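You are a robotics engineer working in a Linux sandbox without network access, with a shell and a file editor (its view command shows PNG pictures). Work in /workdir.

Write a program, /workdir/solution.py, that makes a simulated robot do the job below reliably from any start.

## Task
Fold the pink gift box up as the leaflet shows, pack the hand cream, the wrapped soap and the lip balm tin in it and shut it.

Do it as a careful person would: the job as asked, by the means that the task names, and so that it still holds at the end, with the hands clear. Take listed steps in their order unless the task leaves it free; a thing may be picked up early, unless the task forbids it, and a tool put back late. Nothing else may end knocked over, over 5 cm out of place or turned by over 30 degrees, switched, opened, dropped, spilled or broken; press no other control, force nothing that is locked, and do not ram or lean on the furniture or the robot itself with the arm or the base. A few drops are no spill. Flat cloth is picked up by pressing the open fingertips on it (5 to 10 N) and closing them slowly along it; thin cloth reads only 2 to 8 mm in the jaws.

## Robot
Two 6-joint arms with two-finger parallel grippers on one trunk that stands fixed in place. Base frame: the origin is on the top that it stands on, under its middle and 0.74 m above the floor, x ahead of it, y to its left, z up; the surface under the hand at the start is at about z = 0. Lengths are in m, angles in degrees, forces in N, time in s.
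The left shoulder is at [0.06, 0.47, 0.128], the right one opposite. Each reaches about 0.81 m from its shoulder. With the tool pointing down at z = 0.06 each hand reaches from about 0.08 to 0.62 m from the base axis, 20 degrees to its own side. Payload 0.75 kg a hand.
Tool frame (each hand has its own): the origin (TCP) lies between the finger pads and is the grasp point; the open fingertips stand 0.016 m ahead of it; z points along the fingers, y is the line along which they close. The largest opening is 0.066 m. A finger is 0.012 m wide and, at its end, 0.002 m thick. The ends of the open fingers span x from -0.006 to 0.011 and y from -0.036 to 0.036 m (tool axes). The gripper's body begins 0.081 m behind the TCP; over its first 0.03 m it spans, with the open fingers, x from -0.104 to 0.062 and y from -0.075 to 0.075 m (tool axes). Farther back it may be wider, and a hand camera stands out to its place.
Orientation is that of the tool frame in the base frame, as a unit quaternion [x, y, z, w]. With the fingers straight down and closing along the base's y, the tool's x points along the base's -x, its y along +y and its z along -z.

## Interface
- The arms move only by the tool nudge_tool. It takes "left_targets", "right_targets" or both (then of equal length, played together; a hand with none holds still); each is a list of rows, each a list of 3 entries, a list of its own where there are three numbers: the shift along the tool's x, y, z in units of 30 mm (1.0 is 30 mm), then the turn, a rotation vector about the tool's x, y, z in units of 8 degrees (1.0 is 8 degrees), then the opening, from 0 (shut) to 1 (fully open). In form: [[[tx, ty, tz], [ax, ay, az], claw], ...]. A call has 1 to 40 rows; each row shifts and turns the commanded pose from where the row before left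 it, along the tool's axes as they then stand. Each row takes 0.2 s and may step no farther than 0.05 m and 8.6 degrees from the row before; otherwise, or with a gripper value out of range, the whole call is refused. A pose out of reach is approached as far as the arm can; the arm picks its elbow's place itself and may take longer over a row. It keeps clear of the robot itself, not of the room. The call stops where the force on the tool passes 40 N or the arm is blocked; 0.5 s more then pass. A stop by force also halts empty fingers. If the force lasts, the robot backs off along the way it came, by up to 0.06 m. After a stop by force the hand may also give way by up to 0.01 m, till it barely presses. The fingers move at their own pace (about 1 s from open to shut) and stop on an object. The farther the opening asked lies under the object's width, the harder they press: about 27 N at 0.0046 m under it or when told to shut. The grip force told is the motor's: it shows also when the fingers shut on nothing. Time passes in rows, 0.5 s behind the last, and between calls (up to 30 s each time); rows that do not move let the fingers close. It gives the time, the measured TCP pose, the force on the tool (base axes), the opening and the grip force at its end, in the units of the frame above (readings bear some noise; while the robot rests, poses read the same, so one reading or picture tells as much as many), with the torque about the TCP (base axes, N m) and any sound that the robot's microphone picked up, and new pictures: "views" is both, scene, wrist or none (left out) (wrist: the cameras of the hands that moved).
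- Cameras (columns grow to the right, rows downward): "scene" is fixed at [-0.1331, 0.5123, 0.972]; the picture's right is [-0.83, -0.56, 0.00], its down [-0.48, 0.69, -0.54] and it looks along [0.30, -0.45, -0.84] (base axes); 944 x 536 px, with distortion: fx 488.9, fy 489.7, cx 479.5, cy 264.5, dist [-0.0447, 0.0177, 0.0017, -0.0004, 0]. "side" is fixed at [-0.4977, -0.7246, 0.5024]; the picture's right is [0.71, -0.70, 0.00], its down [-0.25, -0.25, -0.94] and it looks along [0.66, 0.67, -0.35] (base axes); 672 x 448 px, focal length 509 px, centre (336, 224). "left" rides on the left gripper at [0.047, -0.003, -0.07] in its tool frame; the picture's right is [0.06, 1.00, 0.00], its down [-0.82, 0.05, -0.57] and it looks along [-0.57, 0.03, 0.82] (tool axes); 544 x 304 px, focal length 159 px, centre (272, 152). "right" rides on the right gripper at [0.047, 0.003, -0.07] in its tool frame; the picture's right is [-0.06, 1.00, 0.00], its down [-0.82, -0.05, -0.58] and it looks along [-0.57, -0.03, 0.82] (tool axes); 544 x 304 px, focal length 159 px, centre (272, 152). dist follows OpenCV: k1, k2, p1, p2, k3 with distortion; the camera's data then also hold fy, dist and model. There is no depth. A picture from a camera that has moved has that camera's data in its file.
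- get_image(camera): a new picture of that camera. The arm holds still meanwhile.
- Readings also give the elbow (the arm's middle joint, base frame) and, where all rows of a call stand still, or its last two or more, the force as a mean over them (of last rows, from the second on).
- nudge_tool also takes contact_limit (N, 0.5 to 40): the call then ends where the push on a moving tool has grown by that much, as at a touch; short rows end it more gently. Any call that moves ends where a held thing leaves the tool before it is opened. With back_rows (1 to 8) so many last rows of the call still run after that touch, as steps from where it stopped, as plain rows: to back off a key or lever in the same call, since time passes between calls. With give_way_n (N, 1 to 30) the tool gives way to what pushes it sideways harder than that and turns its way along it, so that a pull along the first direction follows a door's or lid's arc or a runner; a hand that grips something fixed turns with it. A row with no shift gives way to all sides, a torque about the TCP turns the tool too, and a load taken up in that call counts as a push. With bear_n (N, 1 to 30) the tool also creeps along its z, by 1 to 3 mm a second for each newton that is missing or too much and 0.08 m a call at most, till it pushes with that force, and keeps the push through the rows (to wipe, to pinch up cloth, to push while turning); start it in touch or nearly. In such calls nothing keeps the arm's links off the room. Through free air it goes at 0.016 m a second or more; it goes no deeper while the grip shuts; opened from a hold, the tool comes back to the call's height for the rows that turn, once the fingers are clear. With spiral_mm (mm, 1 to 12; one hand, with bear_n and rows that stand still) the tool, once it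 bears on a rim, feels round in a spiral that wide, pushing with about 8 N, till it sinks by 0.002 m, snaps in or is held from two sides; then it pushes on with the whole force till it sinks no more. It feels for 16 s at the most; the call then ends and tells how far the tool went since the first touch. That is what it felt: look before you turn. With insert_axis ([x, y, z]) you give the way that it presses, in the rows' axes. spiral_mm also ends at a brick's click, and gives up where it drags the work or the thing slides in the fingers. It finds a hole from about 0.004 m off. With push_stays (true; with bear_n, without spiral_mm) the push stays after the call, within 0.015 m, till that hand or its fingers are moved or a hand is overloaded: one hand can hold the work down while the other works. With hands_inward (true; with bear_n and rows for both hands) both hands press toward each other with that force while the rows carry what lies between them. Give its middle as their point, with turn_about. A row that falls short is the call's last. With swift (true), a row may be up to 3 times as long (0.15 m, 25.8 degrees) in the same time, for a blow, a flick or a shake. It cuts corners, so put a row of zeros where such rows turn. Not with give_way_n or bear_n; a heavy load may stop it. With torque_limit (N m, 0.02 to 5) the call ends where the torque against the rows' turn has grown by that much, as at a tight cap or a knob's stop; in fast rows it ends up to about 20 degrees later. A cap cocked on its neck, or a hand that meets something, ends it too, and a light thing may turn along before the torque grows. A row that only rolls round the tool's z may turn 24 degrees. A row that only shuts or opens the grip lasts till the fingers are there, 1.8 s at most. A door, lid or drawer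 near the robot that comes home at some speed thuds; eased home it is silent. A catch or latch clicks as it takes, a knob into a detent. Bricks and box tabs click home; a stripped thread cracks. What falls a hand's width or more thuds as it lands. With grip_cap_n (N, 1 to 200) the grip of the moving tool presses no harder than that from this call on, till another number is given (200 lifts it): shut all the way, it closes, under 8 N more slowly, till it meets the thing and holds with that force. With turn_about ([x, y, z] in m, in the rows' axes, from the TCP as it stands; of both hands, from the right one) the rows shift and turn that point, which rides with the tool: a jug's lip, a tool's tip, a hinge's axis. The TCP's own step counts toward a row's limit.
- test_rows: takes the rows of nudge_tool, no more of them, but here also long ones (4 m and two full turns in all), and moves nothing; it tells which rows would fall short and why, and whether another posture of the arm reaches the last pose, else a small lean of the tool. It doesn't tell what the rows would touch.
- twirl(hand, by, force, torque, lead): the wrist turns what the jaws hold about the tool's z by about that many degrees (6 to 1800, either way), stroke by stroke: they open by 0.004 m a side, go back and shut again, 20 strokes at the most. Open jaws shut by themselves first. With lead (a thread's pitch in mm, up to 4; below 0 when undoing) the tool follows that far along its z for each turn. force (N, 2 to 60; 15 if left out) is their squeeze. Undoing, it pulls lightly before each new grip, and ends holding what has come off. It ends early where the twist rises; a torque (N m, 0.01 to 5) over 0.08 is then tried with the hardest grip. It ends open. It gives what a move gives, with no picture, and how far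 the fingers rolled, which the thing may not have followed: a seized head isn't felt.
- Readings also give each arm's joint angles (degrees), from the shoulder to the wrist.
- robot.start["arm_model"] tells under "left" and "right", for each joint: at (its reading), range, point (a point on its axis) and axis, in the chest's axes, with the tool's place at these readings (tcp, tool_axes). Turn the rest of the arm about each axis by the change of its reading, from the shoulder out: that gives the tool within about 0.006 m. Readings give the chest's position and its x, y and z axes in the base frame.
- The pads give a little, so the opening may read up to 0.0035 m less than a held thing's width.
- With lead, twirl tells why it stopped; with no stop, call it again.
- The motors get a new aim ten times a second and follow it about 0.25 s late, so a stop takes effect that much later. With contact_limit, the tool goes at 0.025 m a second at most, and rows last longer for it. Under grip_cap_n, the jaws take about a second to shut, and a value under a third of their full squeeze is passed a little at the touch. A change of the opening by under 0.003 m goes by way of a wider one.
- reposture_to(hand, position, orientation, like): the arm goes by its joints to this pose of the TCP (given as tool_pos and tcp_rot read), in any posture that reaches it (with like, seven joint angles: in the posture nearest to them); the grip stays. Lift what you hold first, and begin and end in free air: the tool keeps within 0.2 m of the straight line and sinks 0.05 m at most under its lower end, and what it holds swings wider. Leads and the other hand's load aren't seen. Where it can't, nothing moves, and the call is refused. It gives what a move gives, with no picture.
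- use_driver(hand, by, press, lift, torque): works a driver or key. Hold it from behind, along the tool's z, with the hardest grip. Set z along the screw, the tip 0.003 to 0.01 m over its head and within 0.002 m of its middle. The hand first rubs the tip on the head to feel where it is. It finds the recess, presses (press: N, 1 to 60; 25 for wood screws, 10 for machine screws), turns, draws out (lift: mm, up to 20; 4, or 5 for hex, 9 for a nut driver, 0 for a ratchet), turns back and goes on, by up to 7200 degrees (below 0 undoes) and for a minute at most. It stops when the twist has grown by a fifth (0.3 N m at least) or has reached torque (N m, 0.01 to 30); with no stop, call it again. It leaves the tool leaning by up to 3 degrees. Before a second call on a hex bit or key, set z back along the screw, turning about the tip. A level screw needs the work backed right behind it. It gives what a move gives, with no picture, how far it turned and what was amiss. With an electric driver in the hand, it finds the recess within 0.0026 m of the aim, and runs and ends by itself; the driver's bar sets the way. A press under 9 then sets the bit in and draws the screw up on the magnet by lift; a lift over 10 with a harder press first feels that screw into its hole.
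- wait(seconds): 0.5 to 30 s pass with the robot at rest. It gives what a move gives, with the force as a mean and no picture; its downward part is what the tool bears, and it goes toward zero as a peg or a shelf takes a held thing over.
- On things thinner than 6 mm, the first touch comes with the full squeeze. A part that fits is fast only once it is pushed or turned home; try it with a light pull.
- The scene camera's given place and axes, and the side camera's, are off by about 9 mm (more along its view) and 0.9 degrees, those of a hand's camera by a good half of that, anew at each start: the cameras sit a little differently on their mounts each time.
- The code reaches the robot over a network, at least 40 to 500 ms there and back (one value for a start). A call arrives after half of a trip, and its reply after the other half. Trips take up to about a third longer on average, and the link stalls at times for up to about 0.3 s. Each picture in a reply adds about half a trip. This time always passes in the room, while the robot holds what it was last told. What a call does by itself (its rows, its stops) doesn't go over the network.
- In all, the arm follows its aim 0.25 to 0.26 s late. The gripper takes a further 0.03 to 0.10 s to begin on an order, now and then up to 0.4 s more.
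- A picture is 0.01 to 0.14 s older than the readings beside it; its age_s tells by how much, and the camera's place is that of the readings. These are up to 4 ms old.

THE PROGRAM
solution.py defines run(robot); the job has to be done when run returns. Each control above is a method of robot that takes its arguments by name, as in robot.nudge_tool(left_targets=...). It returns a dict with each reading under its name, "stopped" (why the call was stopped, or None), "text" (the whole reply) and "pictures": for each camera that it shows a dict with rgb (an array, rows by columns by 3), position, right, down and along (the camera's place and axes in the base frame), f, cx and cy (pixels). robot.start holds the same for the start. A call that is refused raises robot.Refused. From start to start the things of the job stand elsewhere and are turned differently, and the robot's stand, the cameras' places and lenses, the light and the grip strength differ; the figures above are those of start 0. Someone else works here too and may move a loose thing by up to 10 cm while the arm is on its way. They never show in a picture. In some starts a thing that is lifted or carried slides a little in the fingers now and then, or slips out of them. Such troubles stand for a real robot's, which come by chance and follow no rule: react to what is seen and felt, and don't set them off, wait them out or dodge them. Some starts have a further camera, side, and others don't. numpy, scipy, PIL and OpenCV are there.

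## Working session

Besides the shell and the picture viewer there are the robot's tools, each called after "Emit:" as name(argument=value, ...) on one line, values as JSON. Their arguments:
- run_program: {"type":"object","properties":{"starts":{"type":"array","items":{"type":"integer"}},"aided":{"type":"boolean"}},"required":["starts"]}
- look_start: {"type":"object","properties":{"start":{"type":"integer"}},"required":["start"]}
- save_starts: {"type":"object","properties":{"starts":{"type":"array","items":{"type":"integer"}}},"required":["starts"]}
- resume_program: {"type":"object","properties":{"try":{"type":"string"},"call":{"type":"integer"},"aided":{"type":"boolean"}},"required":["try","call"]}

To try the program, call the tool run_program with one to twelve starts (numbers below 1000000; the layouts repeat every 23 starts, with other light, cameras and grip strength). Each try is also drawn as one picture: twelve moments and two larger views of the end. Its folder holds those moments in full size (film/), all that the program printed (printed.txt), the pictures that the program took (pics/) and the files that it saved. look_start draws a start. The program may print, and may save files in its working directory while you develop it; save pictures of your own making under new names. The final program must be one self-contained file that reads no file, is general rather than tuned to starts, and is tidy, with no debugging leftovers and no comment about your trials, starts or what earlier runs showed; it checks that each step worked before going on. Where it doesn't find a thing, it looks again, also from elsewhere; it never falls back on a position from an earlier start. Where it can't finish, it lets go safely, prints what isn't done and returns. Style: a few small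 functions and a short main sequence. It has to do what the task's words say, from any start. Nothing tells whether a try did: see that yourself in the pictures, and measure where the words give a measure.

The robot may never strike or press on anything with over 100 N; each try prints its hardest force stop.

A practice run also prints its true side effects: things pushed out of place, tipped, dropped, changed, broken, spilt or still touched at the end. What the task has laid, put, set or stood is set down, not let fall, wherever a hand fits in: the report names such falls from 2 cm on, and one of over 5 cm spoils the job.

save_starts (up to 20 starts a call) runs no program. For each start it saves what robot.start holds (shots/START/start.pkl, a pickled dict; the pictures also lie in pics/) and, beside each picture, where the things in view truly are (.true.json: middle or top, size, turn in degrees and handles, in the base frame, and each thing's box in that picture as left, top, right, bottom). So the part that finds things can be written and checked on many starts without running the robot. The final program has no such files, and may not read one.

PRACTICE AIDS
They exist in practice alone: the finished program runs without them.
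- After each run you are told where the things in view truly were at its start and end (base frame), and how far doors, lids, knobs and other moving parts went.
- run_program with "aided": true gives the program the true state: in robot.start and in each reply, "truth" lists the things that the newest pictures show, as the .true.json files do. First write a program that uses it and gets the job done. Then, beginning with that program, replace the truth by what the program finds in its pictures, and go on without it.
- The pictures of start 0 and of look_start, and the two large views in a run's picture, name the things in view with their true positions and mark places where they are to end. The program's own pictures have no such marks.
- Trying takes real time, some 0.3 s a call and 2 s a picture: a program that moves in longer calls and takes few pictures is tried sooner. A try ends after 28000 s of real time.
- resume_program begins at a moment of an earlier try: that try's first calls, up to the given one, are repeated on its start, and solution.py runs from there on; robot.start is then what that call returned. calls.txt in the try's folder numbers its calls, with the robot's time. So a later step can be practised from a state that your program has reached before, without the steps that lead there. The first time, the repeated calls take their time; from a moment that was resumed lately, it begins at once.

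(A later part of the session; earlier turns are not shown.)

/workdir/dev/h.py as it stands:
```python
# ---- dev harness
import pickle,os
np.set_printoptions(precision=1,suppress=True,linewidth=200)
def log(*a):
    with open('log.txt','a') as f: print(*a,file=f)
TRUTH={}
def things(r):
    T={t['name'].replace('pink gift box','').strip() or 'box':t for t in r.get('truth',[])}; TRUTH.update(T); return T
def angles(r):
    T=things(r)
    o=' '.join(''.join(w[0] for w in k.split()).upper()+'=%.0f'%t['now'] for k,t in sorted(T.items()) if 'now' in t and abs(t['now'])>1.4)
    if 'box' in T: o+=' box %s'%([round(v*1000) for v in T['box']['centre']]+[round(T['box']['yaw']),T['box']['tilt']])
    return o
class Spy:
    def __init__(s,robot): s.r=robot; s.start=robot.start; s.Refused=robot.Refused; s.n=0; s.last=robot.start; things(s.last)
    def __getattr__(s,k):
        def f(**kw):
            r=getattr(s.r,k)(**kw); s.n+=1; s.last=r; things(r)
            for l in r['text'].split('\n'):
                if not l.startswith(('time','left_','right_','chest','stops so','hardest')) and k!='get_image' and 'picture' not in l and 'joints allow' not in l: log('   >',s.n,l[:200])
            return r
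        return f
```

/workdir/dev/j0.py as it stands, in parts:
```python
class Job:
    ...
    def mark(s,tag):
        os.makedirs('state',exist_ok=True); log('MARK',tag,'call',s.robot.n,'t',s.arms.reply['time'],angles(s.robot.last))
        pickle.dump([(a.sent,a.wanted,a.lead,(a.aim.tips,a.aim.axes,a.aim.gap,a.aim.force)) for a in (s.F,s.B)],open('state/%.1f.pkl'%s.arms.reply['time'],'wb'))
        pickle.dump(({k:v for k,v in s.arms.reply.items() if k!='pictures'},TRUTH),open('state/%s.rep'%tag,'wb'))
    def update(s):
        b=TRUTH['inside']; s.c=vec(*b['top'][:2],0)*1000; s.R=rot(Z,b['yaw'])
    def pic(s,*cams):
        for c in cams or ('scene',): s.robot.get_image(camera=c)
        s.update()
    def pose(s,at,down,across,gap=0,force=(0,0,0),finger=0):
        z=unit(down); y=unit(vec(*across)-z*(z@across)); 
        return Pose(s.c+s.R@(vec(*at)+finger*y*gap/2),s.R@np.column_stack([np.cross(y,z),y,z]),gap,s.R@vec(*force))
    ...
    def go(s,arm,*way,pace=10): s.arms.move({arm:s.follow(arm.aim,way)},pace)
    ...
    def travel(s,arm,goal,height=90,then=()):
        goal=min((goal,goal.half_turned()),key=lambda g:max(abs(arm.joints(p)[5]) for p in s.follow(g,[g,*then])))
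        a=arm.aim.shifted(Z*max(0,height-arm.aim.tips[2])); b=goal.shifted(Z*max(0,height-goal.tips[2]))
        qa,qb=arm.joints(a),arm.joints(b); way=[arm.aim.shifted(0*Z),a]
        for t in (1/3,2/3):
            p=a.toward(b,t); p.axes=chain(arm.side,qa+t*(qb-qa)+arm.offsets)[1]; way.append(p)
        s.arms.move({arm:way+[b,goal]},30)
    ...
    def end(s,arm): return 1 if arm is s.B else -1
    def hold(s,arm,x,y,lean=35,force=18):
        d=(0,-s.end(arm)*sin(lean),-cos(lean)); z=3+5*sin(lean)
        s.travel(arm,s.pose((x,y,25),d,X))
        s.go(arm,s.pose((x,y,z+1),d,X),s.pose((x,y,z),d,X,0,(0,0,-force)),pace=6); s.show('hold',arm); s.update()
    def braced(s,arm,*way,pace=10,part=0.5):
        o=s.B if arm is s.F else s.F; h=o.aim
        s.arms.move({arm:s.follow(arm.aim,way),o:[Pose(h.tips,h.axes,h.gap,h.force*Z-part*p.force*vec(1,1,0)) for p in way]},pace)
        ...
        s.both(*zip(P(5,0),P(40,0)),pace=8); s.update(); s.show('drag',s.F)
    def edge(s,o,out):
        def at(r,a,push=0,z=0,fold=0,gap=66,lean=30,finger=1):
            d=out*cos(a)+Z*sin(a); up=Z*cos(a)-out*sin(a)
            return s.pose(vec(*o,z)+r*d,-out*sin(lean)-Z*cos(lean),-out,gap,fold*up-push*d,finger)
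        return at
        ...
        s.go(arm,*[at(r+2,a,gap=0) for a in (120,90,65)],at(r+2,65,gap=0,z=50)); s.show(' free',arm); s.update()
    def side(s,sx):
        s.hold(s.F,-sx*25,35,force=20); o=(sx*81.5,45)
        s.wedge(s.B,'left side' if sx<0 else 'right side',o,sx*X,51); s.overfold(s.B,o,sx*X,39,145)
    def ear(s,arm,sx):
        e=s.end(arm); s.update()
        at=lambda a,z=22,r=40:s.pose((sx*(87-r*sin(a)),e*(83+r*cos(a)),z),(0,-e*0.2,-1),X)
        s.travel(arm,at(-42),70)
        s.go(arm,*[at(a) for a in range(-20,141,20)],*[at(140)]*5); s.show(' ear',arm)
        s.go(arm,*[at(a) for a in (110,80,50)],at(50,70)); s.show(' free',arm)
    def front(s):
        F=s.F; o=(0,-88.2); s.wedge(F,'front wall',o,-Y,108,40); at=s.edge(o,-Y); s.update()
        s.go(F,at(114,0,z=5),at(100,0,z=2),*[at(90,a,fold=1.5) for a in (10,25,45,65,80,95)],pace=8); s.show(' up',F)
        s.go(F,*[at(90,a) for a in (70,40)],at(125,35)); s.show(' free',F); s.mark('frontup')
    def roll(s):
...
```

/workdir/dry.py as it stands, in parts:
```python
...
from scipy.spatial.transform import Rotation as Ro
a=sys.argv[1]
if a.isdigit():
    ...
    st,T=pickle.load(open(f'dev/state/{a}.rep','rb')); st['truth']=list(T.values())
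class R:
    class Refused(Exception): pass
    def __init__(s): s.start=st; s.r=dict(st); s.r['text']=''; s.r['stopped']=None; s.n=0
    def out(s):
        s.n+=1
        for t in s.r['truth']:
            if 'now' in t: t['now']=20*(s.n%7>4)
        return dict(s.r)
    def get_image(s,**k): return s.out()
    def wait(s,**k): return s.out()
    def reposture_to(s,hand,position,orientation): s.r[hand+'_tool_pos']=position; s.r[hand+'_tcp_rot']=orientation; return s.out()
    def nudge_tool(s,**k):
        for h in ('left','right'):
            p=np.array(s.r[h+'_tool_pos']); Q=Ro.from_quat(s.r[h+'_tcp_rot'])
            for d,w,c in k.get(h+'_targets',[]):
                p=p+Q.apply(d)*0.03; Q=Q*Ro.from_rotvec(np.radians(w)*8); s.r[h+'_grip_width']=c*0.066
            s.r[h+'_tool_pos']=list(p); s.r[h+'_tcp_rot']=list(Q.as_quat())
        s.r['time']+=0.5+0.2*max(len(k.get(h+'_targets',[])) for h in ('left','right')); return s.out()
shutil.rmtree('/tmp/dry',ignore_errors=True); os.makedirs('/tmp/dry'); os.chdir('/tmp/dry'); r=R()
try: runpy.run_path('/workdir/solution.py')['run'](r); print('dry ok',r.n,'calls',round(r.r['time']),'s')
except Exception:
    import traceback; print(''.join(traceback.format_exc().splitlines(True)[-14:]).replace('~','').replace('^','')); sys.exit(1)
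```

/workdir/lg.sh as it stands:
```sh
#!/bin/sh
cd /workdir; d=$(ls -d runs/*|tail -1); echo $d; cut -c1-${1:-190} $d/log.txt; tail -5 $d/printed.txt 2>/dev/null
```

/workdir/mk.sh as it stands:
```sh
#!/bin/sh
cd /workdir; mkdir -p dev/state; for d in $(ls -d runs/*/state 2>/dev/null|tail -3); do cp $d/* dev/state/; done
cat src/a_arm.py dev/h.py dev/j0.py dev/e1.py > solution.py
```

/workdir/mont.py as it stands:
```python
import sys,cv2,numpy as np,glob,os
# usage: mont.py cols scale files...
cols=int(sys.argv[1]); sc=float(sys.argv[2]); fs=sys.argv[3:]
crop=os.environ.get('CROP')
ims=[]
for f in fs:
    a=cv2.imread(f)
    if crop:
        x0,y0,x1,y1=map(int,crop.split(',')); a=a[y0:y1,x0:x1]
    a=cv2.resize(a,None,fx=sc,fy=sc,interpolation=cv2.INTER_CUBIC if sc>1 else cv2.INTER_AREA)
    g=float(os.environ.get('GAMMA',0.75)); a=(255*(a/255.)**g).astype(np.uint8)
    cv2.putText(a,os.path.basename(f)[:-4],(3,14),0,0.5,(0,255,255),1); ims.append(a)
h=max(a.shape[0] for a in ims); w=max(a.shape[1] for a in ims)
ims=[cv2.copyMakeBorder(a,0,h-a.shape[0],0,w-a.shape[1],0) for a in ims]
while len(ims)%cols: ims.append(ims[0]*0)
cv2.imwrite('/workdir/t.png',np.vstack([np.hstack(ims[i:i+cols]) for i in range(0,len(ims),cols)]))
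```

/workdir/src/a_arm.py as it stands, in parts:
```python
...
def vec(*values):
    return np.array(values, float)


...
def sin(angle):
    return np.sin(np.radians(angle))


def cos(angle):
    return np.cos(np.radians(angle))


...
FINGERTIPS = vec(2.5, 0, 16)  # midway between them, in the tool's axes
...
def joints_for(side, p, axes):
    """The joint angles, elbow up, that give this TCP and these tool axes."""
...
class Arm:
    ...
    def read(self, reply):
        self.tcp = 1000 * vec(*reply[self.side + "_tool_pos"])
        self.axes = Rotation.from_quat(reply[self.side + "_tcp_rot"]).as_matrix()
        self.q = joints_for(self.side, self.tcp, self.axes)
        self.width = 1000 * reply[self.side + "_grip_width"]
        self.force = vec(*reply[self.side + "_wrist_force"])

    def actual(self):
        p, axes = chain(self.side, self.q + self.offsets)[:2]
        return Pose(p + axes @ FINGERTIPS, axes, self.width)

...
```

Emit:
run_program(starts=[5], aided=true)

```text
start 5: the program crashed; ended at 59 s after 23 calls; force stops 0; side effects: gift is still touched; picture: runs/032_start5/film.png
truly, at the start (base frame, m): pink gift box middle [0.166, -0.078, 0.002], turned -175.0 degrees; hand cream middle [0.233, 0.257, 0.019], turned -99.0 degrees; pink gift box inside top [0.166, -0.079, 0.003], turned -175.0 degrees; wrapped soap middle [0.16, 0.268, 0.019], turned -99.0 degrees; lip balm tin middle [0.085, 0.28, 0.019], turned -99.0 degrees; pink gift box left front ear middle [0.264, 0.043, 0.002], turned to -0.0 degrees (shut 90.0, open 0.0); pink gift box left side middle [0.273, -0.069, 0.002], turned to -0.0 degrees (shut 90.0, open 0.0); gift box leaflet middle [0.501, 0.029, 0.133], turned -83.0 degrees; pink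 gift box front wall middle [0.157, 0.034, 0.002], turned to -0.0 degrees (shut 90.0, open 0.0); pink gift box wall top middle [0.155, 0.063, 0.002], turned to -0.0 degrees (shut 90.0, open 0.0); pink gift box inner wall middle [0.153, 0.091, 0.002], turned to -0.0 degrees (shut 90.0, open 0.0); pink gift box left back ear middle [0.282, -0.181, 0.002], turned to 0.0 degrees (shut 90.0, open 0.0); pink gift box back wall middle [0.175, -0.19, 0.002], turned to -0.0 degrees (shut 90.0, open 0.0); pink gift box right front ear middle [0.05, 0.026, 0.002], turned to -0.0 degrees (shut 90.0, open 0.0); pink gift box right side middle [0.059, -0.086, 0.002], turned to -0.0 degrees (shut 90.0, open 0.0); gift goods board middle [0.158, 0.268, 0.005], turned -99.0 degrees
truly, at the end (base frame, m): pink gift box middle [0.158, -0.046, 0.001], turned -179.0 degrees; hand cream middle [0.233, 0.257, 0.019], turned -99.0 degrees; pink gift box inside top [0.158, -0.048, 0.003], turned -179.0 degrees; wrapped soap middle [0.16, 0.268, 0.019], turned -99.0 degrees; lip balm tin middle [0.085, 0.28, 0.019], turned -99.0 degrees; pink gift box left side middle [0.246, -0.045, 0.026], turned to 75.6 degrees (shut 90.0, open 0.0); pink gift box back wall middle [0.16, -0.158, 0.002], turned to 0.1 degrees (shut 90.0, open 0.0); pink gift box left back ear middle [0.248, -0.156, 0.026], turned to -0.7 degrees (shut 90.0, open 0.0); pink gift box right side middle [0.051, -0.048, 0.002], turned to 0.1 degrees (shut 90.0, open 0.0); pink gift box front wall middle [0.156, 0.066, 0.002], turned to 0.3 degrees (shut 90.0, open 0.0); pink gift box left front ear middle [0.244, 0.068, 0.026], turned to -0.7 degrees (shut 90.0, open 0.0); pink gift box right back ear middle [0.053, -0.16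, 0.002], turned to 0.1 degrees (shut 90.0, open 0.0); pink gift box wall top middle [0.156, 0.095, 0.002], turned to 0.4 degrees (shut 90.0, open 0.0); pink gift box right front ear middle [0.049, 0.064, 0.002], turned to 0.2 degrees (shut 90.0, open 0.0); pink gift box lid middle [0.162, -0.265, 0.002], turned to -0.1 degrees (shut 90.0, open 0.0); pink gift box inner wall middle [0.155, 0.123, 0.002], turned to -0.0 degrees (shut 90.0, open 0.0)
truly, parts that move: pink gift box left front ear turns from 90 (shut) to 0 (open) degrees: -0 at the start, -9.6 to -0 on the way, -0.7 at the end; pink gift box left side turns from 90 (shut) to 0 (open) degrees: -0 at the start, -0 to 139.3 on the way, 75.6 at the end; pink gift box front wall turns from 90 (shut) to 0 (open) degrees: -0 at the start, -0.1 to 0.3 on the way, 0.3 at the end; pink gift box wall top turns from 90 (shut) to 0 (open) degrees: -0 at the start, -0 to 0.4 on the way, 0.4 at the end; pink gift box inner wall turns from 90 (shut) to 0 (open) degrees: -0 at the start, -0 to -0 on the way, -0 at the end; pink gift box left back ear turns from 90 (shut) to 0 (open) degrees: 0 at the start, -9.6 to 0.1 on the way, -0.7 at the end; pink gift box back wall turns from 90 (shut) to 0 (open) degrees: -0 at the start, -0 to 0.1 on the way, 0.1 at the end; pink gift box right front ear turns from 90 (shut) to 0 (open) degrees: -0 at the start, -0 to 0.2 on the way, 0.2 at the end
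Traceback (most recent call last):
  File "solution.py", line 335, in run
    j.side(j.pole); j.mark('side2')
    ~~~~~~^^^^^^^^
  File "solution.py", line 310, in side
    s.wedge(s.B,'left side' if sx<0 else 'right side',o,sx*X,51); s.overfold(s.B,o,sx*X,39,145)
    ~~~~~~~^^^^^^^^^^^^^^^^^^^^^^^^^^^^^^^^^^^^^^^^^^^^^^^^^^^^^
  File "solution.py", line 294, in wedge
    at=s.edge(o,out); s.travel(arm,at(w+6,0,z=20),80); f=140/w
                      ~~~~~~~~^^^^^^^^^^^^^^^^^^^^^^^
  File "solution.py", line 268, in travel
    s.arms.move({arm:way+[b,goal]},30)
    ~~~~~~~~~~~^^^^^^^^^^^^^^^^^^^^^^^
  File "solution.py", line 196, in move
    self.send(rows)
    ~~~~~~~~~^^^^^^
  File "solution.py", line 209, in send
    raise Stopped(cut)
<run_path>.Stopped: a pose was out of reach
```

```bash
cd /workdir && ./lg.sh | grep -v drag
```

```text
runs/032_start5
hold F want [25.  35.   5.9] err [1.  0.3 4.6] w 0.0 F [-1.6 10.8 20.3]  box [164, -49, 2, -179, 0]
 in B want [-102.9   45.    14.5] err [-0.6  2.4 -0.8] w 65.9 F [-15.4  -3.7   3. ]  box [164, -48, 2, -179, 0]
 lift B want [-88.3  45.   51.9] err [ 0.6  2.2 -1. ] w 65.9 F [-10.2  -2.4   0.3] LS=45 box [164, -48, 2, -179, 0]
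 free B want [-111.    45.    26.7] err [0.6 0.3 0.7] w 65.9 F [ 2.9  3.4 -0.7] LS=18 box [164, -48, 2, -179, 0]
 over B want [-56.4  45.   29.9] err [1.  0.  2.7] w 0.0 F [-2.1 -0.9  4.3] LS=127 box [164, -47, 2, -179, 0]
 over B want [-51.6  45.   25.1] err [2.9 0.3 0.6] w 0.0 F [-5.6 -1.   7. ] LBE=-10 LFE=-10 LS=139 box [164, -47, 1, -179, 0]
 free B want [-98.8  45.   87.2] err [-0.4  1.2 -0.3] w 0.0 F [ 0.1 -0.1 -2.8] LS=76 box [164, -47, 2, -179, 0]
MARK side1 call 20 t 51.1 LS=76 box [164, -47, 2, -179, 0]
hold F want [-25.   35.    5.9] err [ 1.1 -0.3  4.1] w 0.0 F [-1.3 10.3 21.3] LS=76 box [164, -47, 2, -179, 0]
   > 23 right hand out of reach, approached as far as the arm can: row 7 (row 7: the arm would meet the other arm; short by 0.018 m and 5.0 degrees)
    self.send(rows)
    ~~~~~~~~~^^^^^^
  File "solution.py", line 209, in send
    raise Stopped(cut)
<run_path>.Stopped: a pose was out of reach
```

```bash
cd /workdir && python - <<'E'
s=open('dry.py').read()
s=s.replace("class R:",'''from scipy.spatial import cKDTree
import inspect
def boxp(*r): return np.stack(np.meshgrid(*[np.linspace(a,b,int((b-a)/14)+2) for a,b in r]),-1).reshape(-1,3)
BODY=np.vstack([boxp((-40,25),(-75,75),(-111,-81)),boxp((-104,0),(-45,45),(-135,-85)),boxp((25,62),(-22,22),(-105,-62)),boxp((-30,30),(-30,30),(-225,-111))])
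def hand(p,Q,c):
    f=[(x*(5+d*0.33)+2.5,sg*(c*33+t*(2+d*0.42)),16-d) for d in (0,15,30,45,60) for x in (-1,1) for sg in (-1,1) for t in (0,1)]
    return p*1000+Q.apply(np.vstack([BODY,f]))
def clear(H):
    P=np.vstack(H); pole=np.hypot(P[:,0]+0.36*np.maximum(P[:,2]-45,0),P[:,1])-np.where(P[:,2]<28,47,np.where(P[:,2]<75,32,20))
    return dict(hands=cKDTree(H[0]).query(H[1])[0].min(),pole=pole.min(),leaflet=np.where((abs(P[:,1]+10)<275)&(P[:,2]<270),(330+0.73*P[:,2]-P[:,0])*0.8,99).min(),table=min(h[:len(BODY),2].min() for h in H))
class R:''')
a=s.index("    def nudge_tool"); b=s.index("        s.r['time']+=")
s=s[:a]+'''    def nudge_tool(s,**k):
        S={h:[np.array(s.r[h+'_tool_pos']),Ro.from_quat(s.r[h+'_tcp_rot']),s.r[h+'_grip_width']/0.066] for h in ('left','right')}; low={}
        for i in range(max(len(k.get(h+'_targets',[])) for h in S)):
            for h,(p,Q,c) in S.items():
                if h+'_targets' in k: d,w,c=k[h+'_targets'][i]; S[h]=[p+Q.apply(d)*0.03,Q*Ro.from_rotvec(np.radians(w)*8),c]
            for n,v in clear([hand(*v) for v in S.values()]).items(): low[n]=min(low.get(n,999),v)
        for h,(p,Q,c) in S.items(): s.r[h+'_tool_pos']=list(p); s.r[h+'_tcp_rot']=list(Q.as_quat()); s.r[h+'_grip_width']=c*0.066
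        bad={n:round(v) for n,v in low.items() if v<(20 if n=='hands' else 5)}
        where='>'.join(f'{f.function}:{f.lineno}' for f in inspect.stack()[::-1] if 'solution' in f.filename and f.function not in('f','send','move','go'))
        if bad and where not in SEEN: SEEN.add(where); print('NEAR',bad,where)
'''+s[b:]
s=s.replace("a=sys.argv[1]","a=sys.argv[1]; SEEN=set()")
open('dry.py','w').write(s)
s=open('dev/j0.py').read()
s=s.replace("    def side(s,sx):\n","    def home(s,arm): e=s.end(arm); s.travel(arm,s.pose((0,40+e*190,110),(0,-e*0.2,-1),X),80)\n    def side(s,sx):\n        s.home(s.B)\n")
open('dev/j0.py','w').write(s)
E
cat > dev/e1.py <<'E'
def run(robot):
    j=Job(robot); j.home(j.B); j.pic('right')
    j.side(j.pole); j.mark('side2')
    j.hold(j.F,0,-30)
    for sx in (j.pole,-j.pole): j.ear(j.B,sx)
    j.home(j.F); j.hold(j.B,0,30)
    for sx in (j.pole,-j.pole): j.ear(j.F,sx)
    j.mark('ears'); j.front(); j.roll(); j.mark('rolled')
    j.pic()
E
./mk.sh; python dry.py side1
```

```text
NEAR {'hands': 4, 'pole': -16} run:334>side:312>wedge:294>travel:268
NEAR {'hands': 1, 'pole': -16} run:334>side:312>overfold:305
NEAR {'hands': 4, 'pole': -1} run:334>side:312>overfold:306
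NEAR {'hands': 9, 'pole': -16} run:334>side:312>overfold:307
NEAR {'pole': -13} run:335>hold:274>travel:268
NEAR {'pole': -13} run:335>hold:275
NEAR {'pole': -13} run:336>ear:316>travel:268
NEAR {'hands': 2} run:336>ear:317
NEAR {'hands': 2} run:336>ear:318
NEAR {'hands': 19} run:338>ear:317
dry ok 45 calls 164 s
```

```bash
cd /workdir && python - <<'E'
s=open('dev/j0.py').read()
s=s.replace("def edge(s,o,out):","def edge(s,o,out):\n        slant=0.36*abs(out[0])")
s=s.replace("return s.pose(vec(*o,z)+r*d,-out*sin(lean)-Z*cos(lean),-out,gap,fold*up-push*d,finger)","return s.pose(vec(*o,z+4*slant)+r*d,-out*sin(lean)-Z*cos(lean)-slant*Y,Z*sin(lean)-out*cos(lean),gap,fold*up-push*d,finger)")
s=s.replace("s.hold(s.F,-sx*25,35,force=20); o=(sx*81.5,45)","s.hold(s.F,-sx*25,42,force=20); o=(sx*81.5,62)")
s=s.replace("at=lambda a,z=22,r=40:s.pose((sx*(87-r*sin(a)),e*(83+r*cos(a)),z),(0,-e*0.2,-1),X)","at=lambda a,z=28,r=40:s.pose((sx*(90-r*sin(a)),e*(73+r*cos(a)),z),(0,-e*0.5,-1),X)")
open('dev/j0.py','w').write(s)
E
sed -i 's/j.hold(j.F,0,-30)/j.hold(j.F,0,-45)/' dev/e1.py; ./mk.sh; python dry.py side1
```

```text
NEAR {'hands': 18} run:335>side:313>wedge:295>travel:268
NEAR {'hands': 17} run:335>side:313>overfold:306
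NEAR {'hands': 11} run:337>ear:318
NEAR {'hands': 19} run:337>ear:319
dry ok 45 calls 164 s
```

Emit:
resume_program(try="032_start5", call=20, aided=true)

```text
start 5: the program crashed; ended at 106 s after 26 calls; force stops 0; side effects: gift is still touched; picture: runs/033_start5/film.png
truly, at the start (base frame, m): pink gift box middle [0.166, -0.078, 0.002], turned -175.0 degrees; hand cream middle [0.233, 0.257, 0.019], turned -99.0 degrees; pink gift box inside top [0.166, -0.079, 0.003], turned -175.0 degrees; wrapped soap middle [0.16, 0.268, 0.019], turned -99.0 degrees; lip balm tin middle [0.085, 0.28, 0.019], turned -99.0 degrees; pink gift box left front ear middle [0.264, 0.043, 0.002], turned to -0.0 degrees (shut 90.0, open 0.0); pink gift box left side middle [0.273, -0.069, 0.002], turned to -0.0 degrees (shut 90.0, open 0.0); gift box leaflet middle [0.501, 0.029, 0.133], turned -83.0 degrees; pink gift box front wall middle [0.157, 0.034, 0.002], turned to -0.0 degrees (shut 90.0, open 0.0); pink gift box wall top middle [0.155, 0.063, 0.002], turned to -0.0 degrees (shut 90.0, open 0.0); pink gift box inner wall middle [0.153, 0.091, 0.002], turned to -0.0 degrees (shut 90.0, open 0.0); pink gift box left back ear middle [0.282, -0.181, 0.002], turned to 0.0 degrees (shut 90.0, open 0.0); pink gift box back wall middle [0.175, -0.19, 0.002], turned to -0.0 degrees (shut 90.0, open 0.0); pink gift box right front ear middle [0.05, 0.026, 0.002], turned to -0.0 degrees (shut 90.0, open 0.0); pink gift box right side middle [0.059, -0.086, 0.002], turned to -0.0 degrees (shut 90.0, open 0.0); gift goods board middle [0.158, 0.268, 0.005], turned -99.0 degrees
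truly, at the end (base frame, m): pink gift box middle [0.162, -0.044, 0.002], turned -179.0 degrees; hand cream middle [0.233, 0.257, 0.019], turned -99.0 degrees; pink gift box inside top [0.162, -0.046, 0.003], turned -179.0 degrees; wrapped soap middle [0.16, 0.268, 0.019], turned -99.0 degrees; lip balm tin middle [0.085, 0.28, 0.019], turned -99.0 degrees; pink gift box right back ear middle [0.058, -0.158, 0.002], turned to 1.4 degrees (shut 90.0, open 0.0); pink gift box left side middle [0.25, -0.043, 0.026], turned to 75.6 degrees (shut 90.0, open 0.0); pink gift box right side middle [0.055, -0.047, 0.002], turned to 0.0 degrees (shut 90.0, open 0.0); pink gift box back wall middle [0.165, -0.157, 0.002], turned to 0.2 degrees (shut 90.0, open 0.0); pink gift box left back ear middle [0.253, -0.154, 0.026], turned to -0.6 degrees (shut 90.0, open 0.0); pink gift box front wall middle [0.16, 0.068, 0.002], turned to -0.0 degrees (shut 90.0, open 0.0); pink gift box right lid wing middle [0.07, -0.269, 0.002], turned to 0.1 degrees (shut 90.0, open 0.0); pink gift box left front ear middle [0.248, 0.07, 0.026], turned to -0.6 degrees (shut 90.0, open 0.0); pink gift box wall top middle [0.16, 0.097, 0.002], turned to 0.4 degrees (shut 90.0, open 0.0); pink gift box lid middle [0.167, -0.264, 0.002], turned to -0.3 degrees (shut 90.0, open 0.0); pink gift box right front ear middle [0.053, 0.066, 0.002], turned to 0.1 degrees (shut 90.0, open 0.0)
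truly, parts that move: pink gift box left front ear turns from 90 (shut) to 0 (open) degrees: -0 at the start, -9.6 to -0 on the way, -0.6 at the end; pink gift box left side turns from 90 (shut) to 0 (open) degrees: -0 at the start, -0 to 139.3 on the way, 75.6 at the end; pink gift box front wall turns from 90 (shut) to 0 (open) degrees: -0 at the start, -0.1 to -0 on the way, -0 at the end; pink gift box wall top turns from 90 (shut) to 0 (open) degrees: -0 at the start, -0 to 0.4 on the way, 0.4 at the end; pink gift box inner wall turns from 90 (shut) to 0 (open) degrees: -0 at the start, -0 to -0 on the way, -0 at the end; pink gift box left back ear turns from 90 (shut) to 0 (open) degrees: 0 at the start, -9.6 to 0.1 on the way, -0.6 at the end; pink gift box back wall turns from 90 (shut) to 0 (open) degrees: -0 at the start, -0 to 0.2 on the way, 0.2 at the end; pink gift box right front ear turns from 90 (shut) to 0 (open) degrees: -0 at the start, -0 to 0.1 on the way, 0.1 at the end
Traceback (most recent call last):
  File "solution.py", line 335, in run
    j.side(j.pole); j.mark('side2')
    ~~~~~~^^^^^^^^
  File "solution.py", line 313, in side
    s.wedge(s.B,'left side' if sx<0 else 'right side',o,sx*X,51); s.overfold(s.B,o,sx*X,39,145)
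    ~~~~~~~^^^^^^^^^^^^^^^^^^^^^^^^^^^^^^^^^^^^^^^^^^^^^^^^^^^^^
  File "solution.py", line 303, in wedge
    raise Failed('no lift')
<run_path>.Failed: no lift
```

```bash
cd /workdir && ./lg.sh | grep -v drag
```

```text
runs/033_start5
hold F want [-25.   42.    5.9] err [0.4 0.3 4.5] w 0.1 F [-2.1 10.4 21.8] LS=76 box [164, -47, 2, -179, 0]
 in B want [102.9  62.   15.9] err [-7.7  0.3  8.6] w 65.5 F [ 3.5 -1.2  7.1] LS=76 RBE=2 box [164, -47, 2, -179, 0]
 lift B want [88.3 62.  53.3] err [-7.8  3.9 -1.2] w 65.5 F [ 0.   0.  -2.6] LS=76 RBE=2 box [163, -46, 2, -179, 0]
 free B want [111.   62.   28.2] err [0.1 0.8 0.6] w 65.5 F [-0.3 -0.8  1.3] LS=76 box [163, -46, 2, -179, 0]
 in B want [102.9  62.   15.9] err [-7.2 -0.6  8.8] w 65.7 F [ 5.2 -1.8  8.9] LS=76 RBE=2 box [163, -46, 2, -179, 0]
 lift B want [88.3 62.  53.3] err [-7.4  4.1 -1.5] w 65.7 F [-0.5  0.  -2.1] LS=76 RBE=2 box [163, -46, 2, -179, 0]
 free B want [111.   62.   28.2] err [-0.1 -0.   0.8] w 65.7 F [ 0.8 -0.   1.2] LS=76 box [163, -46, 2, -179, 0]
 in B want [102.9  62.   15.9] err [-6.  -1.3  8.3] w 65.4 F [ 5.7 -2.3 10.1] LS=76 RBE=2 box [163, -45, 2, -179, 0]
 lift B want [88.3 62.  53.3] err [-8.1  4.2 -2.1] w 65.4 F [ 0.7  0.3 -1.5] LS=76 box [163, -45, 2, -179, 0]
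 free B want [111.   62.   28.2] err [0.2 1.1 0.6] w 65.4 F [-0.2  0.2  0.6] LS=76 box [163, -45, 2, -179, 0]
 in B want [102.9  62.   15.9] err [-7.3 -1.2  8.7] w 65.3 F [ 3.8 -1.9  8.3] LS=76 RBE=2 box [163, -45, 2, -179, 0]
 lift B want [88.3 62.  53.3] err [-7.8  3.7 -1.7] w 65.3 F [ 0.4 -0.1 -1.7] LS=76 RBE=2 box [163, -45, 2, -179, 0]
 free B want [111.   62.   28.2] err [ 0.2  0.7 -0.5] w 65.3 F [-0.9 -0.1  1.3] LS=76 box [163, -45, 2, -179, 0]
 in B want [102.9  62.   15.9] err [-6.6 -1.3  8.4] w 65.4 F [ 4.8 -3.2  8.9] LS=76 RBE=2 box [163, -45, 2, -179, 0]
 lift B want [88.3 62.  53.3] err [-8.2  4.2 -2.7] w 65.5 F [ 0.6 -1.  -2.7] LS=76 box [162, -44, 2, -179, 0]
 free B want [111.   62.   28.2] err [ 0.4 -0.4  0.5] w 65.5 F [-0.4 -0.8  1.6] LS=76 box [162, -44, 2, -179, 0]
    s.wedge(s.B,'left side' if sx<0 else 'right side',o,sx*X,51); s.overfold(s.B,o,sx*X,39,145)
    ~~~~~~~^^^^^^^^^^^^^^^^^^^^^^^^^^^^^^^^^^^^^^^^^^^^^^^^^^^^^
  File "solution.py", line 303, in wedge
    raise Failed('no lift')
<run_path>.Failed: no lift
```

```bash
cd /workdir && ls runs/033_start5/film; python -c "
import cv2;print(cv2.imread('runs/033_start5/film.png').shape, cv2.imread(__import__('glob').glob('runs/033_start5/film/*')[0]).shape)"
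```

```text
00_0s.png
01_14s.png
02_21s.png
03_31s.png
04_45s.png
05_51s.png
06_62s.png
07_67s.png
08_80s.png
09_92s.png
10_98s.png
11_106s.png
(1000, 1280, 3) (400, 640, 3)
```

View /workdir/runs/033_start5/film.png

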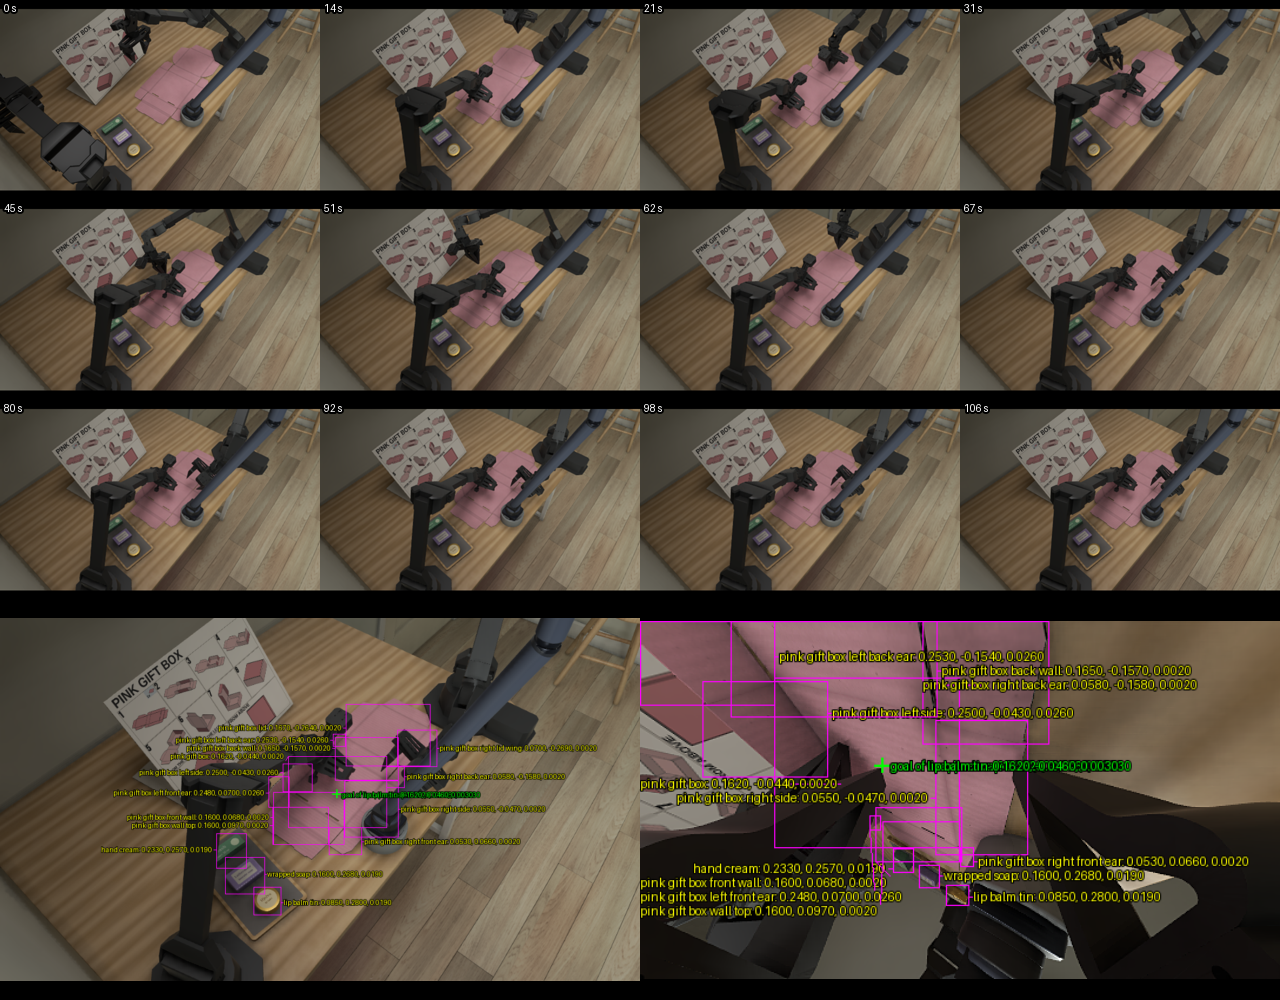

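```bash
cd /workdir && cat > dev/e1.py <<'E'
def run(robot):
    s=j=Job(robot); arm=s.B; y=62
    def at(r,a,push=0,z=0,fold=0):
        out=vec(sx*cos(a),0,sin(a)); up=vec(-sx*sin(a),0,cos(a))
        return s.pose(vec(sx*81.5,y,z+z0)+r*out,(-sx*sin(lean),-slant,-cos(lean)),(-sx*cos(lean),0,sin(lean)),66,-push*out+fold*up,1)
    def tip():
        p=s.R.T@(arm.actual().tips-s.c); return vec(abs(p[0])+33*cos(lean)-81.5,p[1]-y,p[2]-33*sin(lean))
    for sx,V in ((1,[(l,0.36) for l in (3,17,24,30,30,36)]),(-1,[(l,t) for t in (0.36,0.18) for l in (17,24,30,30,36)])):
        s.home(arm); s.pic('right'); s.hold(s.F,-sx*25,42,force=22); name='left side' if sx<0 else 'right side'
        lean,slant=V[0]; z0=0; s.travel(arm,at(57,0,z=40))
        for lean,slant in V:
            z0=0; s.update(); s.go(arm,at(61,0,z=15),at(61,0,z=5),at(61,0,z=-2,fold=-6),pace=5); z0=tip()[2]
            s.braced(arm,at(50,0,z=-1,fold=-6),at(50,0,11,z=-1,fold=-6),pace=3); t1=tip(); f=s.R.T@arm.force
            s.go(arm,at(50,0,11),at(50,12,11,fold=2.5),pace=5); a=TRUTH[name]['now']
            s.braced(arm,at(50,12),at(58,12)); log(sx,lean,slant,'z0 %.1f'%z0,t1,f,'->',a,TRUTH[name]['now'])
E
./mk.sh && python dry.py dragged
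```

```text
NEAR {'table': -9} run:341>hold:275
NEAR {'table': -9} run:342>travel:268
NEAR {'hands': 15, 'table': -9} run:344
NEAR {'hands': 9, 'table': -10} run:345>braced:278
NEAR {'hands': 4, 'table': -10} run:346
NEAR {'hands': 3, 'table': -8} run:347>braced:278
NEAR {'table': -5} run:341>home:309>travel:268
dry ok 74 calls 172 s
```

Emit:
resume_program(try="032_start5", call=10, aided=true)

```text
start 5: the program ran to its end; ended at 168 s after 74 calls; force stops 0; side effects: gift is still touched; picture: runs/034_start5/film.png
truly, at the start (base frame, m): pink gift box middle [0.166, -0.078, 0.002], turned -175.0 degrees; hand cream middle [0.233, 0.257, 0.019], turned -99.0 degrees; pink gift box inside top [0.166, -0.079, 0.003], turned -175.0 degrees; wrapped soap middle [0.16, 0.268, 0.019], turned -99.0 degrees; lip balm tin middle [0.085, 0.28, 0.019], turned -99.0 degrees; pink gift box left front ear middle [0.264, 0.043, 0.002], turned to -0.0 degrees (shut 90.0, open 0.0); pink gift box left side middle [0.273, -0.069, 0.002], turned to -0.0 degrees (shut 90.0, open 0.0); gift box leaflet middle [0.501, 0.029, 0.133], turned -83.0 degrees; pink gift box front wall middle [0.157, 0.034, 0.002], turned to -0.0 degrees (shut 90.0, open 0.0); pink gift box wall top middle [0.155, 0.063, 0.002], turned to -0.0 degrees (shut 90.0, open 0.0); pink gift box inner wall middle [0.153, 0.091, 0.002], turned to -0.0 degrees (shut 90.0, open 0.0); pink gift box left back ear middle [0.282, -0.181, 0.002], turned to 0.0 degrees (shut 90.0, open 0.0); pink gift box back wall middle [0.175, -0.19, 0.002], turned to -0.0 degrees (shut 90.0, open 0.0); pink gift box right front ear middle [0.05, 0.026, 0.002], turned to -0.0 degrees (shut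 90.0, open 0.0); pink gift box right side middle [0.059, -0.086, 0.002], turned to -0.0 degrees (shut 90.0, open 0.0); gift goods board middle [0.158, 0.268, 0.005], turned -99.0 degrees
truly, at the end (base frame, m): pink gift box middle [0.17, -0.044, 0.002], turned -174.0 degrees; hand cream middle [0.233, 0.257, 0.019], turned -99.0 degrees; pink gift box inside top [0.17, -0.046, 0.003], turned -174.0 degrees; wrapped soap middle [0.16, 0.268, 0.019], turned -99.0 degrees; lip balm tin middle [0.085, 0.28, 0.019], turned -99.0 degrees; pink gift box left back ear middle [0.288, -0.144, 0.002], turned to 0.1 degrees (shut 90.0, open 0.0); pink gift box left side middle [0.277, -0.033, 0.002], turned to 0.1 degrees (shut 90.0, open 0.0); pink gift box back wall middle [0.182, -0.156, 0.002], turned to 0.1 degrees (shut 90.0, open 0.0); pink gift box right side middle [0.064, -0.055, 0.002], turned to 0.1 degrees (shut 90.0, open 0.0); pink gift box right back ear middle [0.076, -0.166, 0.002], turned to 0.2 degrees (shut 90.0, open 0.0); pink gift box front wall middle [0.158, 0.068, 0.002], turned to -0.0 degrees (shut 90.0, open 0.0); pink gift box left lid wing middle [0.29, -0.255, 0.002], turned to 0.1 degrees (shut 90.0, open 0.0); pink gift box right front ear middle [0.052, 0.056, 0.002], turned to 0.0 degrees (shut 90.0, open 0.0); pink gift box wall top middle [0.155, 0.096, 0.002], turned to 0.4 degrees (shut 90.0, open 0.0); pink gift box left front ear middle [0.264, 0.079, 0.002], turned to 0.0 degrees (shut 90.0, open 0.0); pink gift box lid middle [0.193, -0.262, 0.002], turned to -0.1 degrees (shut 90.0, open 0.0)
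truly, parts that move: pink gift box left front ear turns from 90 (shut) to 0 (open) degrees: -0 at the start, -0 to -0 on the way, 0 at the end; pink gift box left side turns from 90 (shut) to 0 (open) degrees: -0 at the start, -0 to 10.7 on the way, 0.1 at the end; pink gift box front wall turns from 90 (shut) to 0 (open) degrees: -0 at the start, -0.1 to -0 on the way, -0 at the end; pink gift box wall top turns from 90 (shut) to 0 (open) degrees: -0 at the start, -0 to 0.4 on the way, 0.4 at the end; pink gift box inner wall turns from 90 (shut) to 0 (open) degrees: -0 at the start, -0 to -0 on the way, -0 at the end; pink gift box left back ear turns from 90 (shut) to 0 (open) degrees: 0 at the start, 0 to 0.1 on the way, 0.1 at the end; pink gift box back wall turns from 90 (shut) to 0 (open) degrees: -0 at the start, -0 to 0.1 on the way, 0.1 at the end; pink gift box right front ear turns from 90 (shut) to 0 (open) degrees: -0 at the start, -0 to -0 on the way, 0 at the end
```

```bash
cd /workdir && ./lg.sh | grep -v drag
```

```text
runs/034_start5
hold F want [-25.   42.    5.9] err [ 0.7 -0.2  4.2] w 0.1 F [-3.4 11.8 21.9]  box [164, -48, 2, -179, 0]
1 3 0.36 z0 3.1 [54.5  2.4  3.5] [16.3  1.5 -0.5] -> 8.6 0.1
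1 17 0.36 z0 4.6 [56.4  1.7  4. ] [19.5 -1.6  4.2] -> 11.2 0.0
1 24 0.36 z0 4.9 [58.2  1.3  4.3] [19.8 -3.1  3.5] -> 10.7 0.0
1 30 0.36 z0 4.8 [58.6  1.3  4.5] [21.3 -0.3  5. ] -> 0.5 0.5
1 30 0.36 z0 4.8 [58.8  0.5  4.3] [20.7 -2.3  4.5] -> 10.9 0.0
1 36 0.36 z0 4.5 [58.   0.7  4.4] [20.4 -1.   5.6] -> 10.1 0.0
hold F want [25.  42.   5.9] err [0.8 0.7 4.9] w 0.1 F [-2.6 13.  24.2]  box [171, -47, 2, -174, 0]
-1 17 0.36 z0 -1.0 [48.8  1.7 -0.8] [-17.2  -3.2   6.3] -> 0.0 0.0
-1 24 0.36 z0 -2.0 [48.8  1.8 -1.6] [-12.2   1.8   6.5] -> 0.2 0.2
-1 30 0.36 z0 -2.6 [49.4  1.8 -2.6] [-12.2   0.7   3.8] -> 0.9 0.9
-1 30 0.36 z0 -2.7 [48.5  1.1 -2.2] [-14.2  -1.6   7.8] -> 1.0 1.0
-1 36 0.36 z0 -3.3 [48.3  0.9 -3.2] [-14.7  -1.8   6.3] -> 0.6 0.6
-1 17 0.18 z0 -1.1 [50.   1.6 -0.7] [-13.9  -1.    5.5] -> 10.7 0.0
-1 24 0.18 z0 -2.0 [50.4  1.1 -1.7] [-17.4  -3.8   6.2] -> 0.2 0.2
-1 30 0.18 z0 -2.6 [50.2  0.4 -2.5] [-14.8  -1.1   5.8] -> 10.7 0.0
-1 30 0.18 z0 -2.8 [50.   0.5 -2.6] [-14.5  -1.2   5.5] -> 10.6 0.0
-1 36 0.18 z0 -3.4 [49.6  1.2 -3.2] [-11.8   0.    3.3] -> 10.4 0.1
```

```bash
cd /workdir && sed -i "s|try: runpy.run_path('/workdir/solution.py')\['run'\](r);|try: G=runpy.run_path('/workdir/solution.py'); G['STIFFNESS']*=1000; G['run'](r);|" dry.py && python - <<'E'
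exec(open('/workdir/src/a_arm.py').read())
np.set_printoptions(precision=0,suppress=True)
for sx,xc in ((1,165),(-1,165),(-1,195)):
  for r in (104,50):
    z=vec(-sx*0.5,0,-.866)
    for xs in (1,-1):
        x=xs*Y; A=np.column_stack([x,np.cross(z,x),z]); p=vec(xc+sx*r,-100,15)
        print(sx,xc,r,'cam toward','F' if xs>0 else 'B',joints_for('right',p-A@FINGERTIPS,A))
E
python - <<'E'
import pickle
s=pickle.load(open('/workdir/shots/5/start.pkl','rb'))
print([j['range'] for j in s['arm_model']['left']['joints']] if 'joints' in s['arm_model']['left'] else s['arm_model']['left'])
E
CROP=330,20,520,200 python mont.py 3 2.2 runs/033_start5/film/00_0s.png runs/033_start5/film/02_21s.png runs/033_start5/film/03_31s.png; CROP=220,20,410,240 python mont.py 3 2.2 runs/033_start5/film/00_0s.png runs/033_start5/film/02_21s.png runs/033_start5/film/03_31s.png
```

```text
1 165 104 cam toward F [ 49.  35.  -7.  22.  84. 132.]
1 165 104 cam toward B [ 50.  35.  -8.  23.  84. -47.]
1 165 50 cam toward F [ 54.  29.   3.  25.  78. 135.]
1 165 50 cam toward B [ 55.  30.   2.  25.  78. -45.]
-1 165 104 cam toward F [ 106.   19.   21.  -32.   64. -146.]
-1 165 104 cam toward B [106.  19.  20. -32.  64.  34.]
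-1 165 50 cam toward F [  98.   17.   24.  -35.   59. -151.]
-1 165 50 cam toward B [ 98.  18.  23. -35.  60.  29.]
-1 195 104 cam toward F [ 102.   17.   23.  -34.   61. -148.]
-1 195 104 cam toward B [102.  18.  22. -34.  61.  31.]
-1 195 50 cam toward F [  94.   16.   25.  -37.   57. -154.]
-1 195 50 cam toward B [ 94.  17.  23. -36.  57.  26.]
{'at': [-2.12, -18.13, 0.0, 105.18, -0.1, 93.39, -2.13], 'range': [[-175.0, 175.0], [-104.0, 70.0], [0.0, 0.0], [2.0, 178.0], [-175.0, 175.0], [-105.0, 126.0], [-175.0, 175.0]], 'point': [[0.06, 0.47, -0.048], [0.06, 0.47, 0.0], [0.06, 0.47, 0.0], [0.0233, 0.4686, 0.3037], [0.2229, 0.476, 0.314], [0.3227, 0.4797, 0.3191], [0.3219, 0.4799, 0.2144]], 'axis': [[0.0, 0.0, -1.0], [-0.037, 0.9993, 0.0], [0.0, 0.0, 0.0], [-0.037, 0.9993, 0.0], [-0.998, -0.037, -0.0515], [-0.0371, 0.9993, 0.0017], [0.0078, -0.0014, 1.0]], 'slides': [False, False, False, False, False, False, False], 'tcp': [0.3212, 0.48, 0.1194], 'tool_axes': [[-1.0, -0.0008, 0.007], [-0.0008, 1.0, 0.0014], [-0.007, 0.0014, -1.0]]}
```

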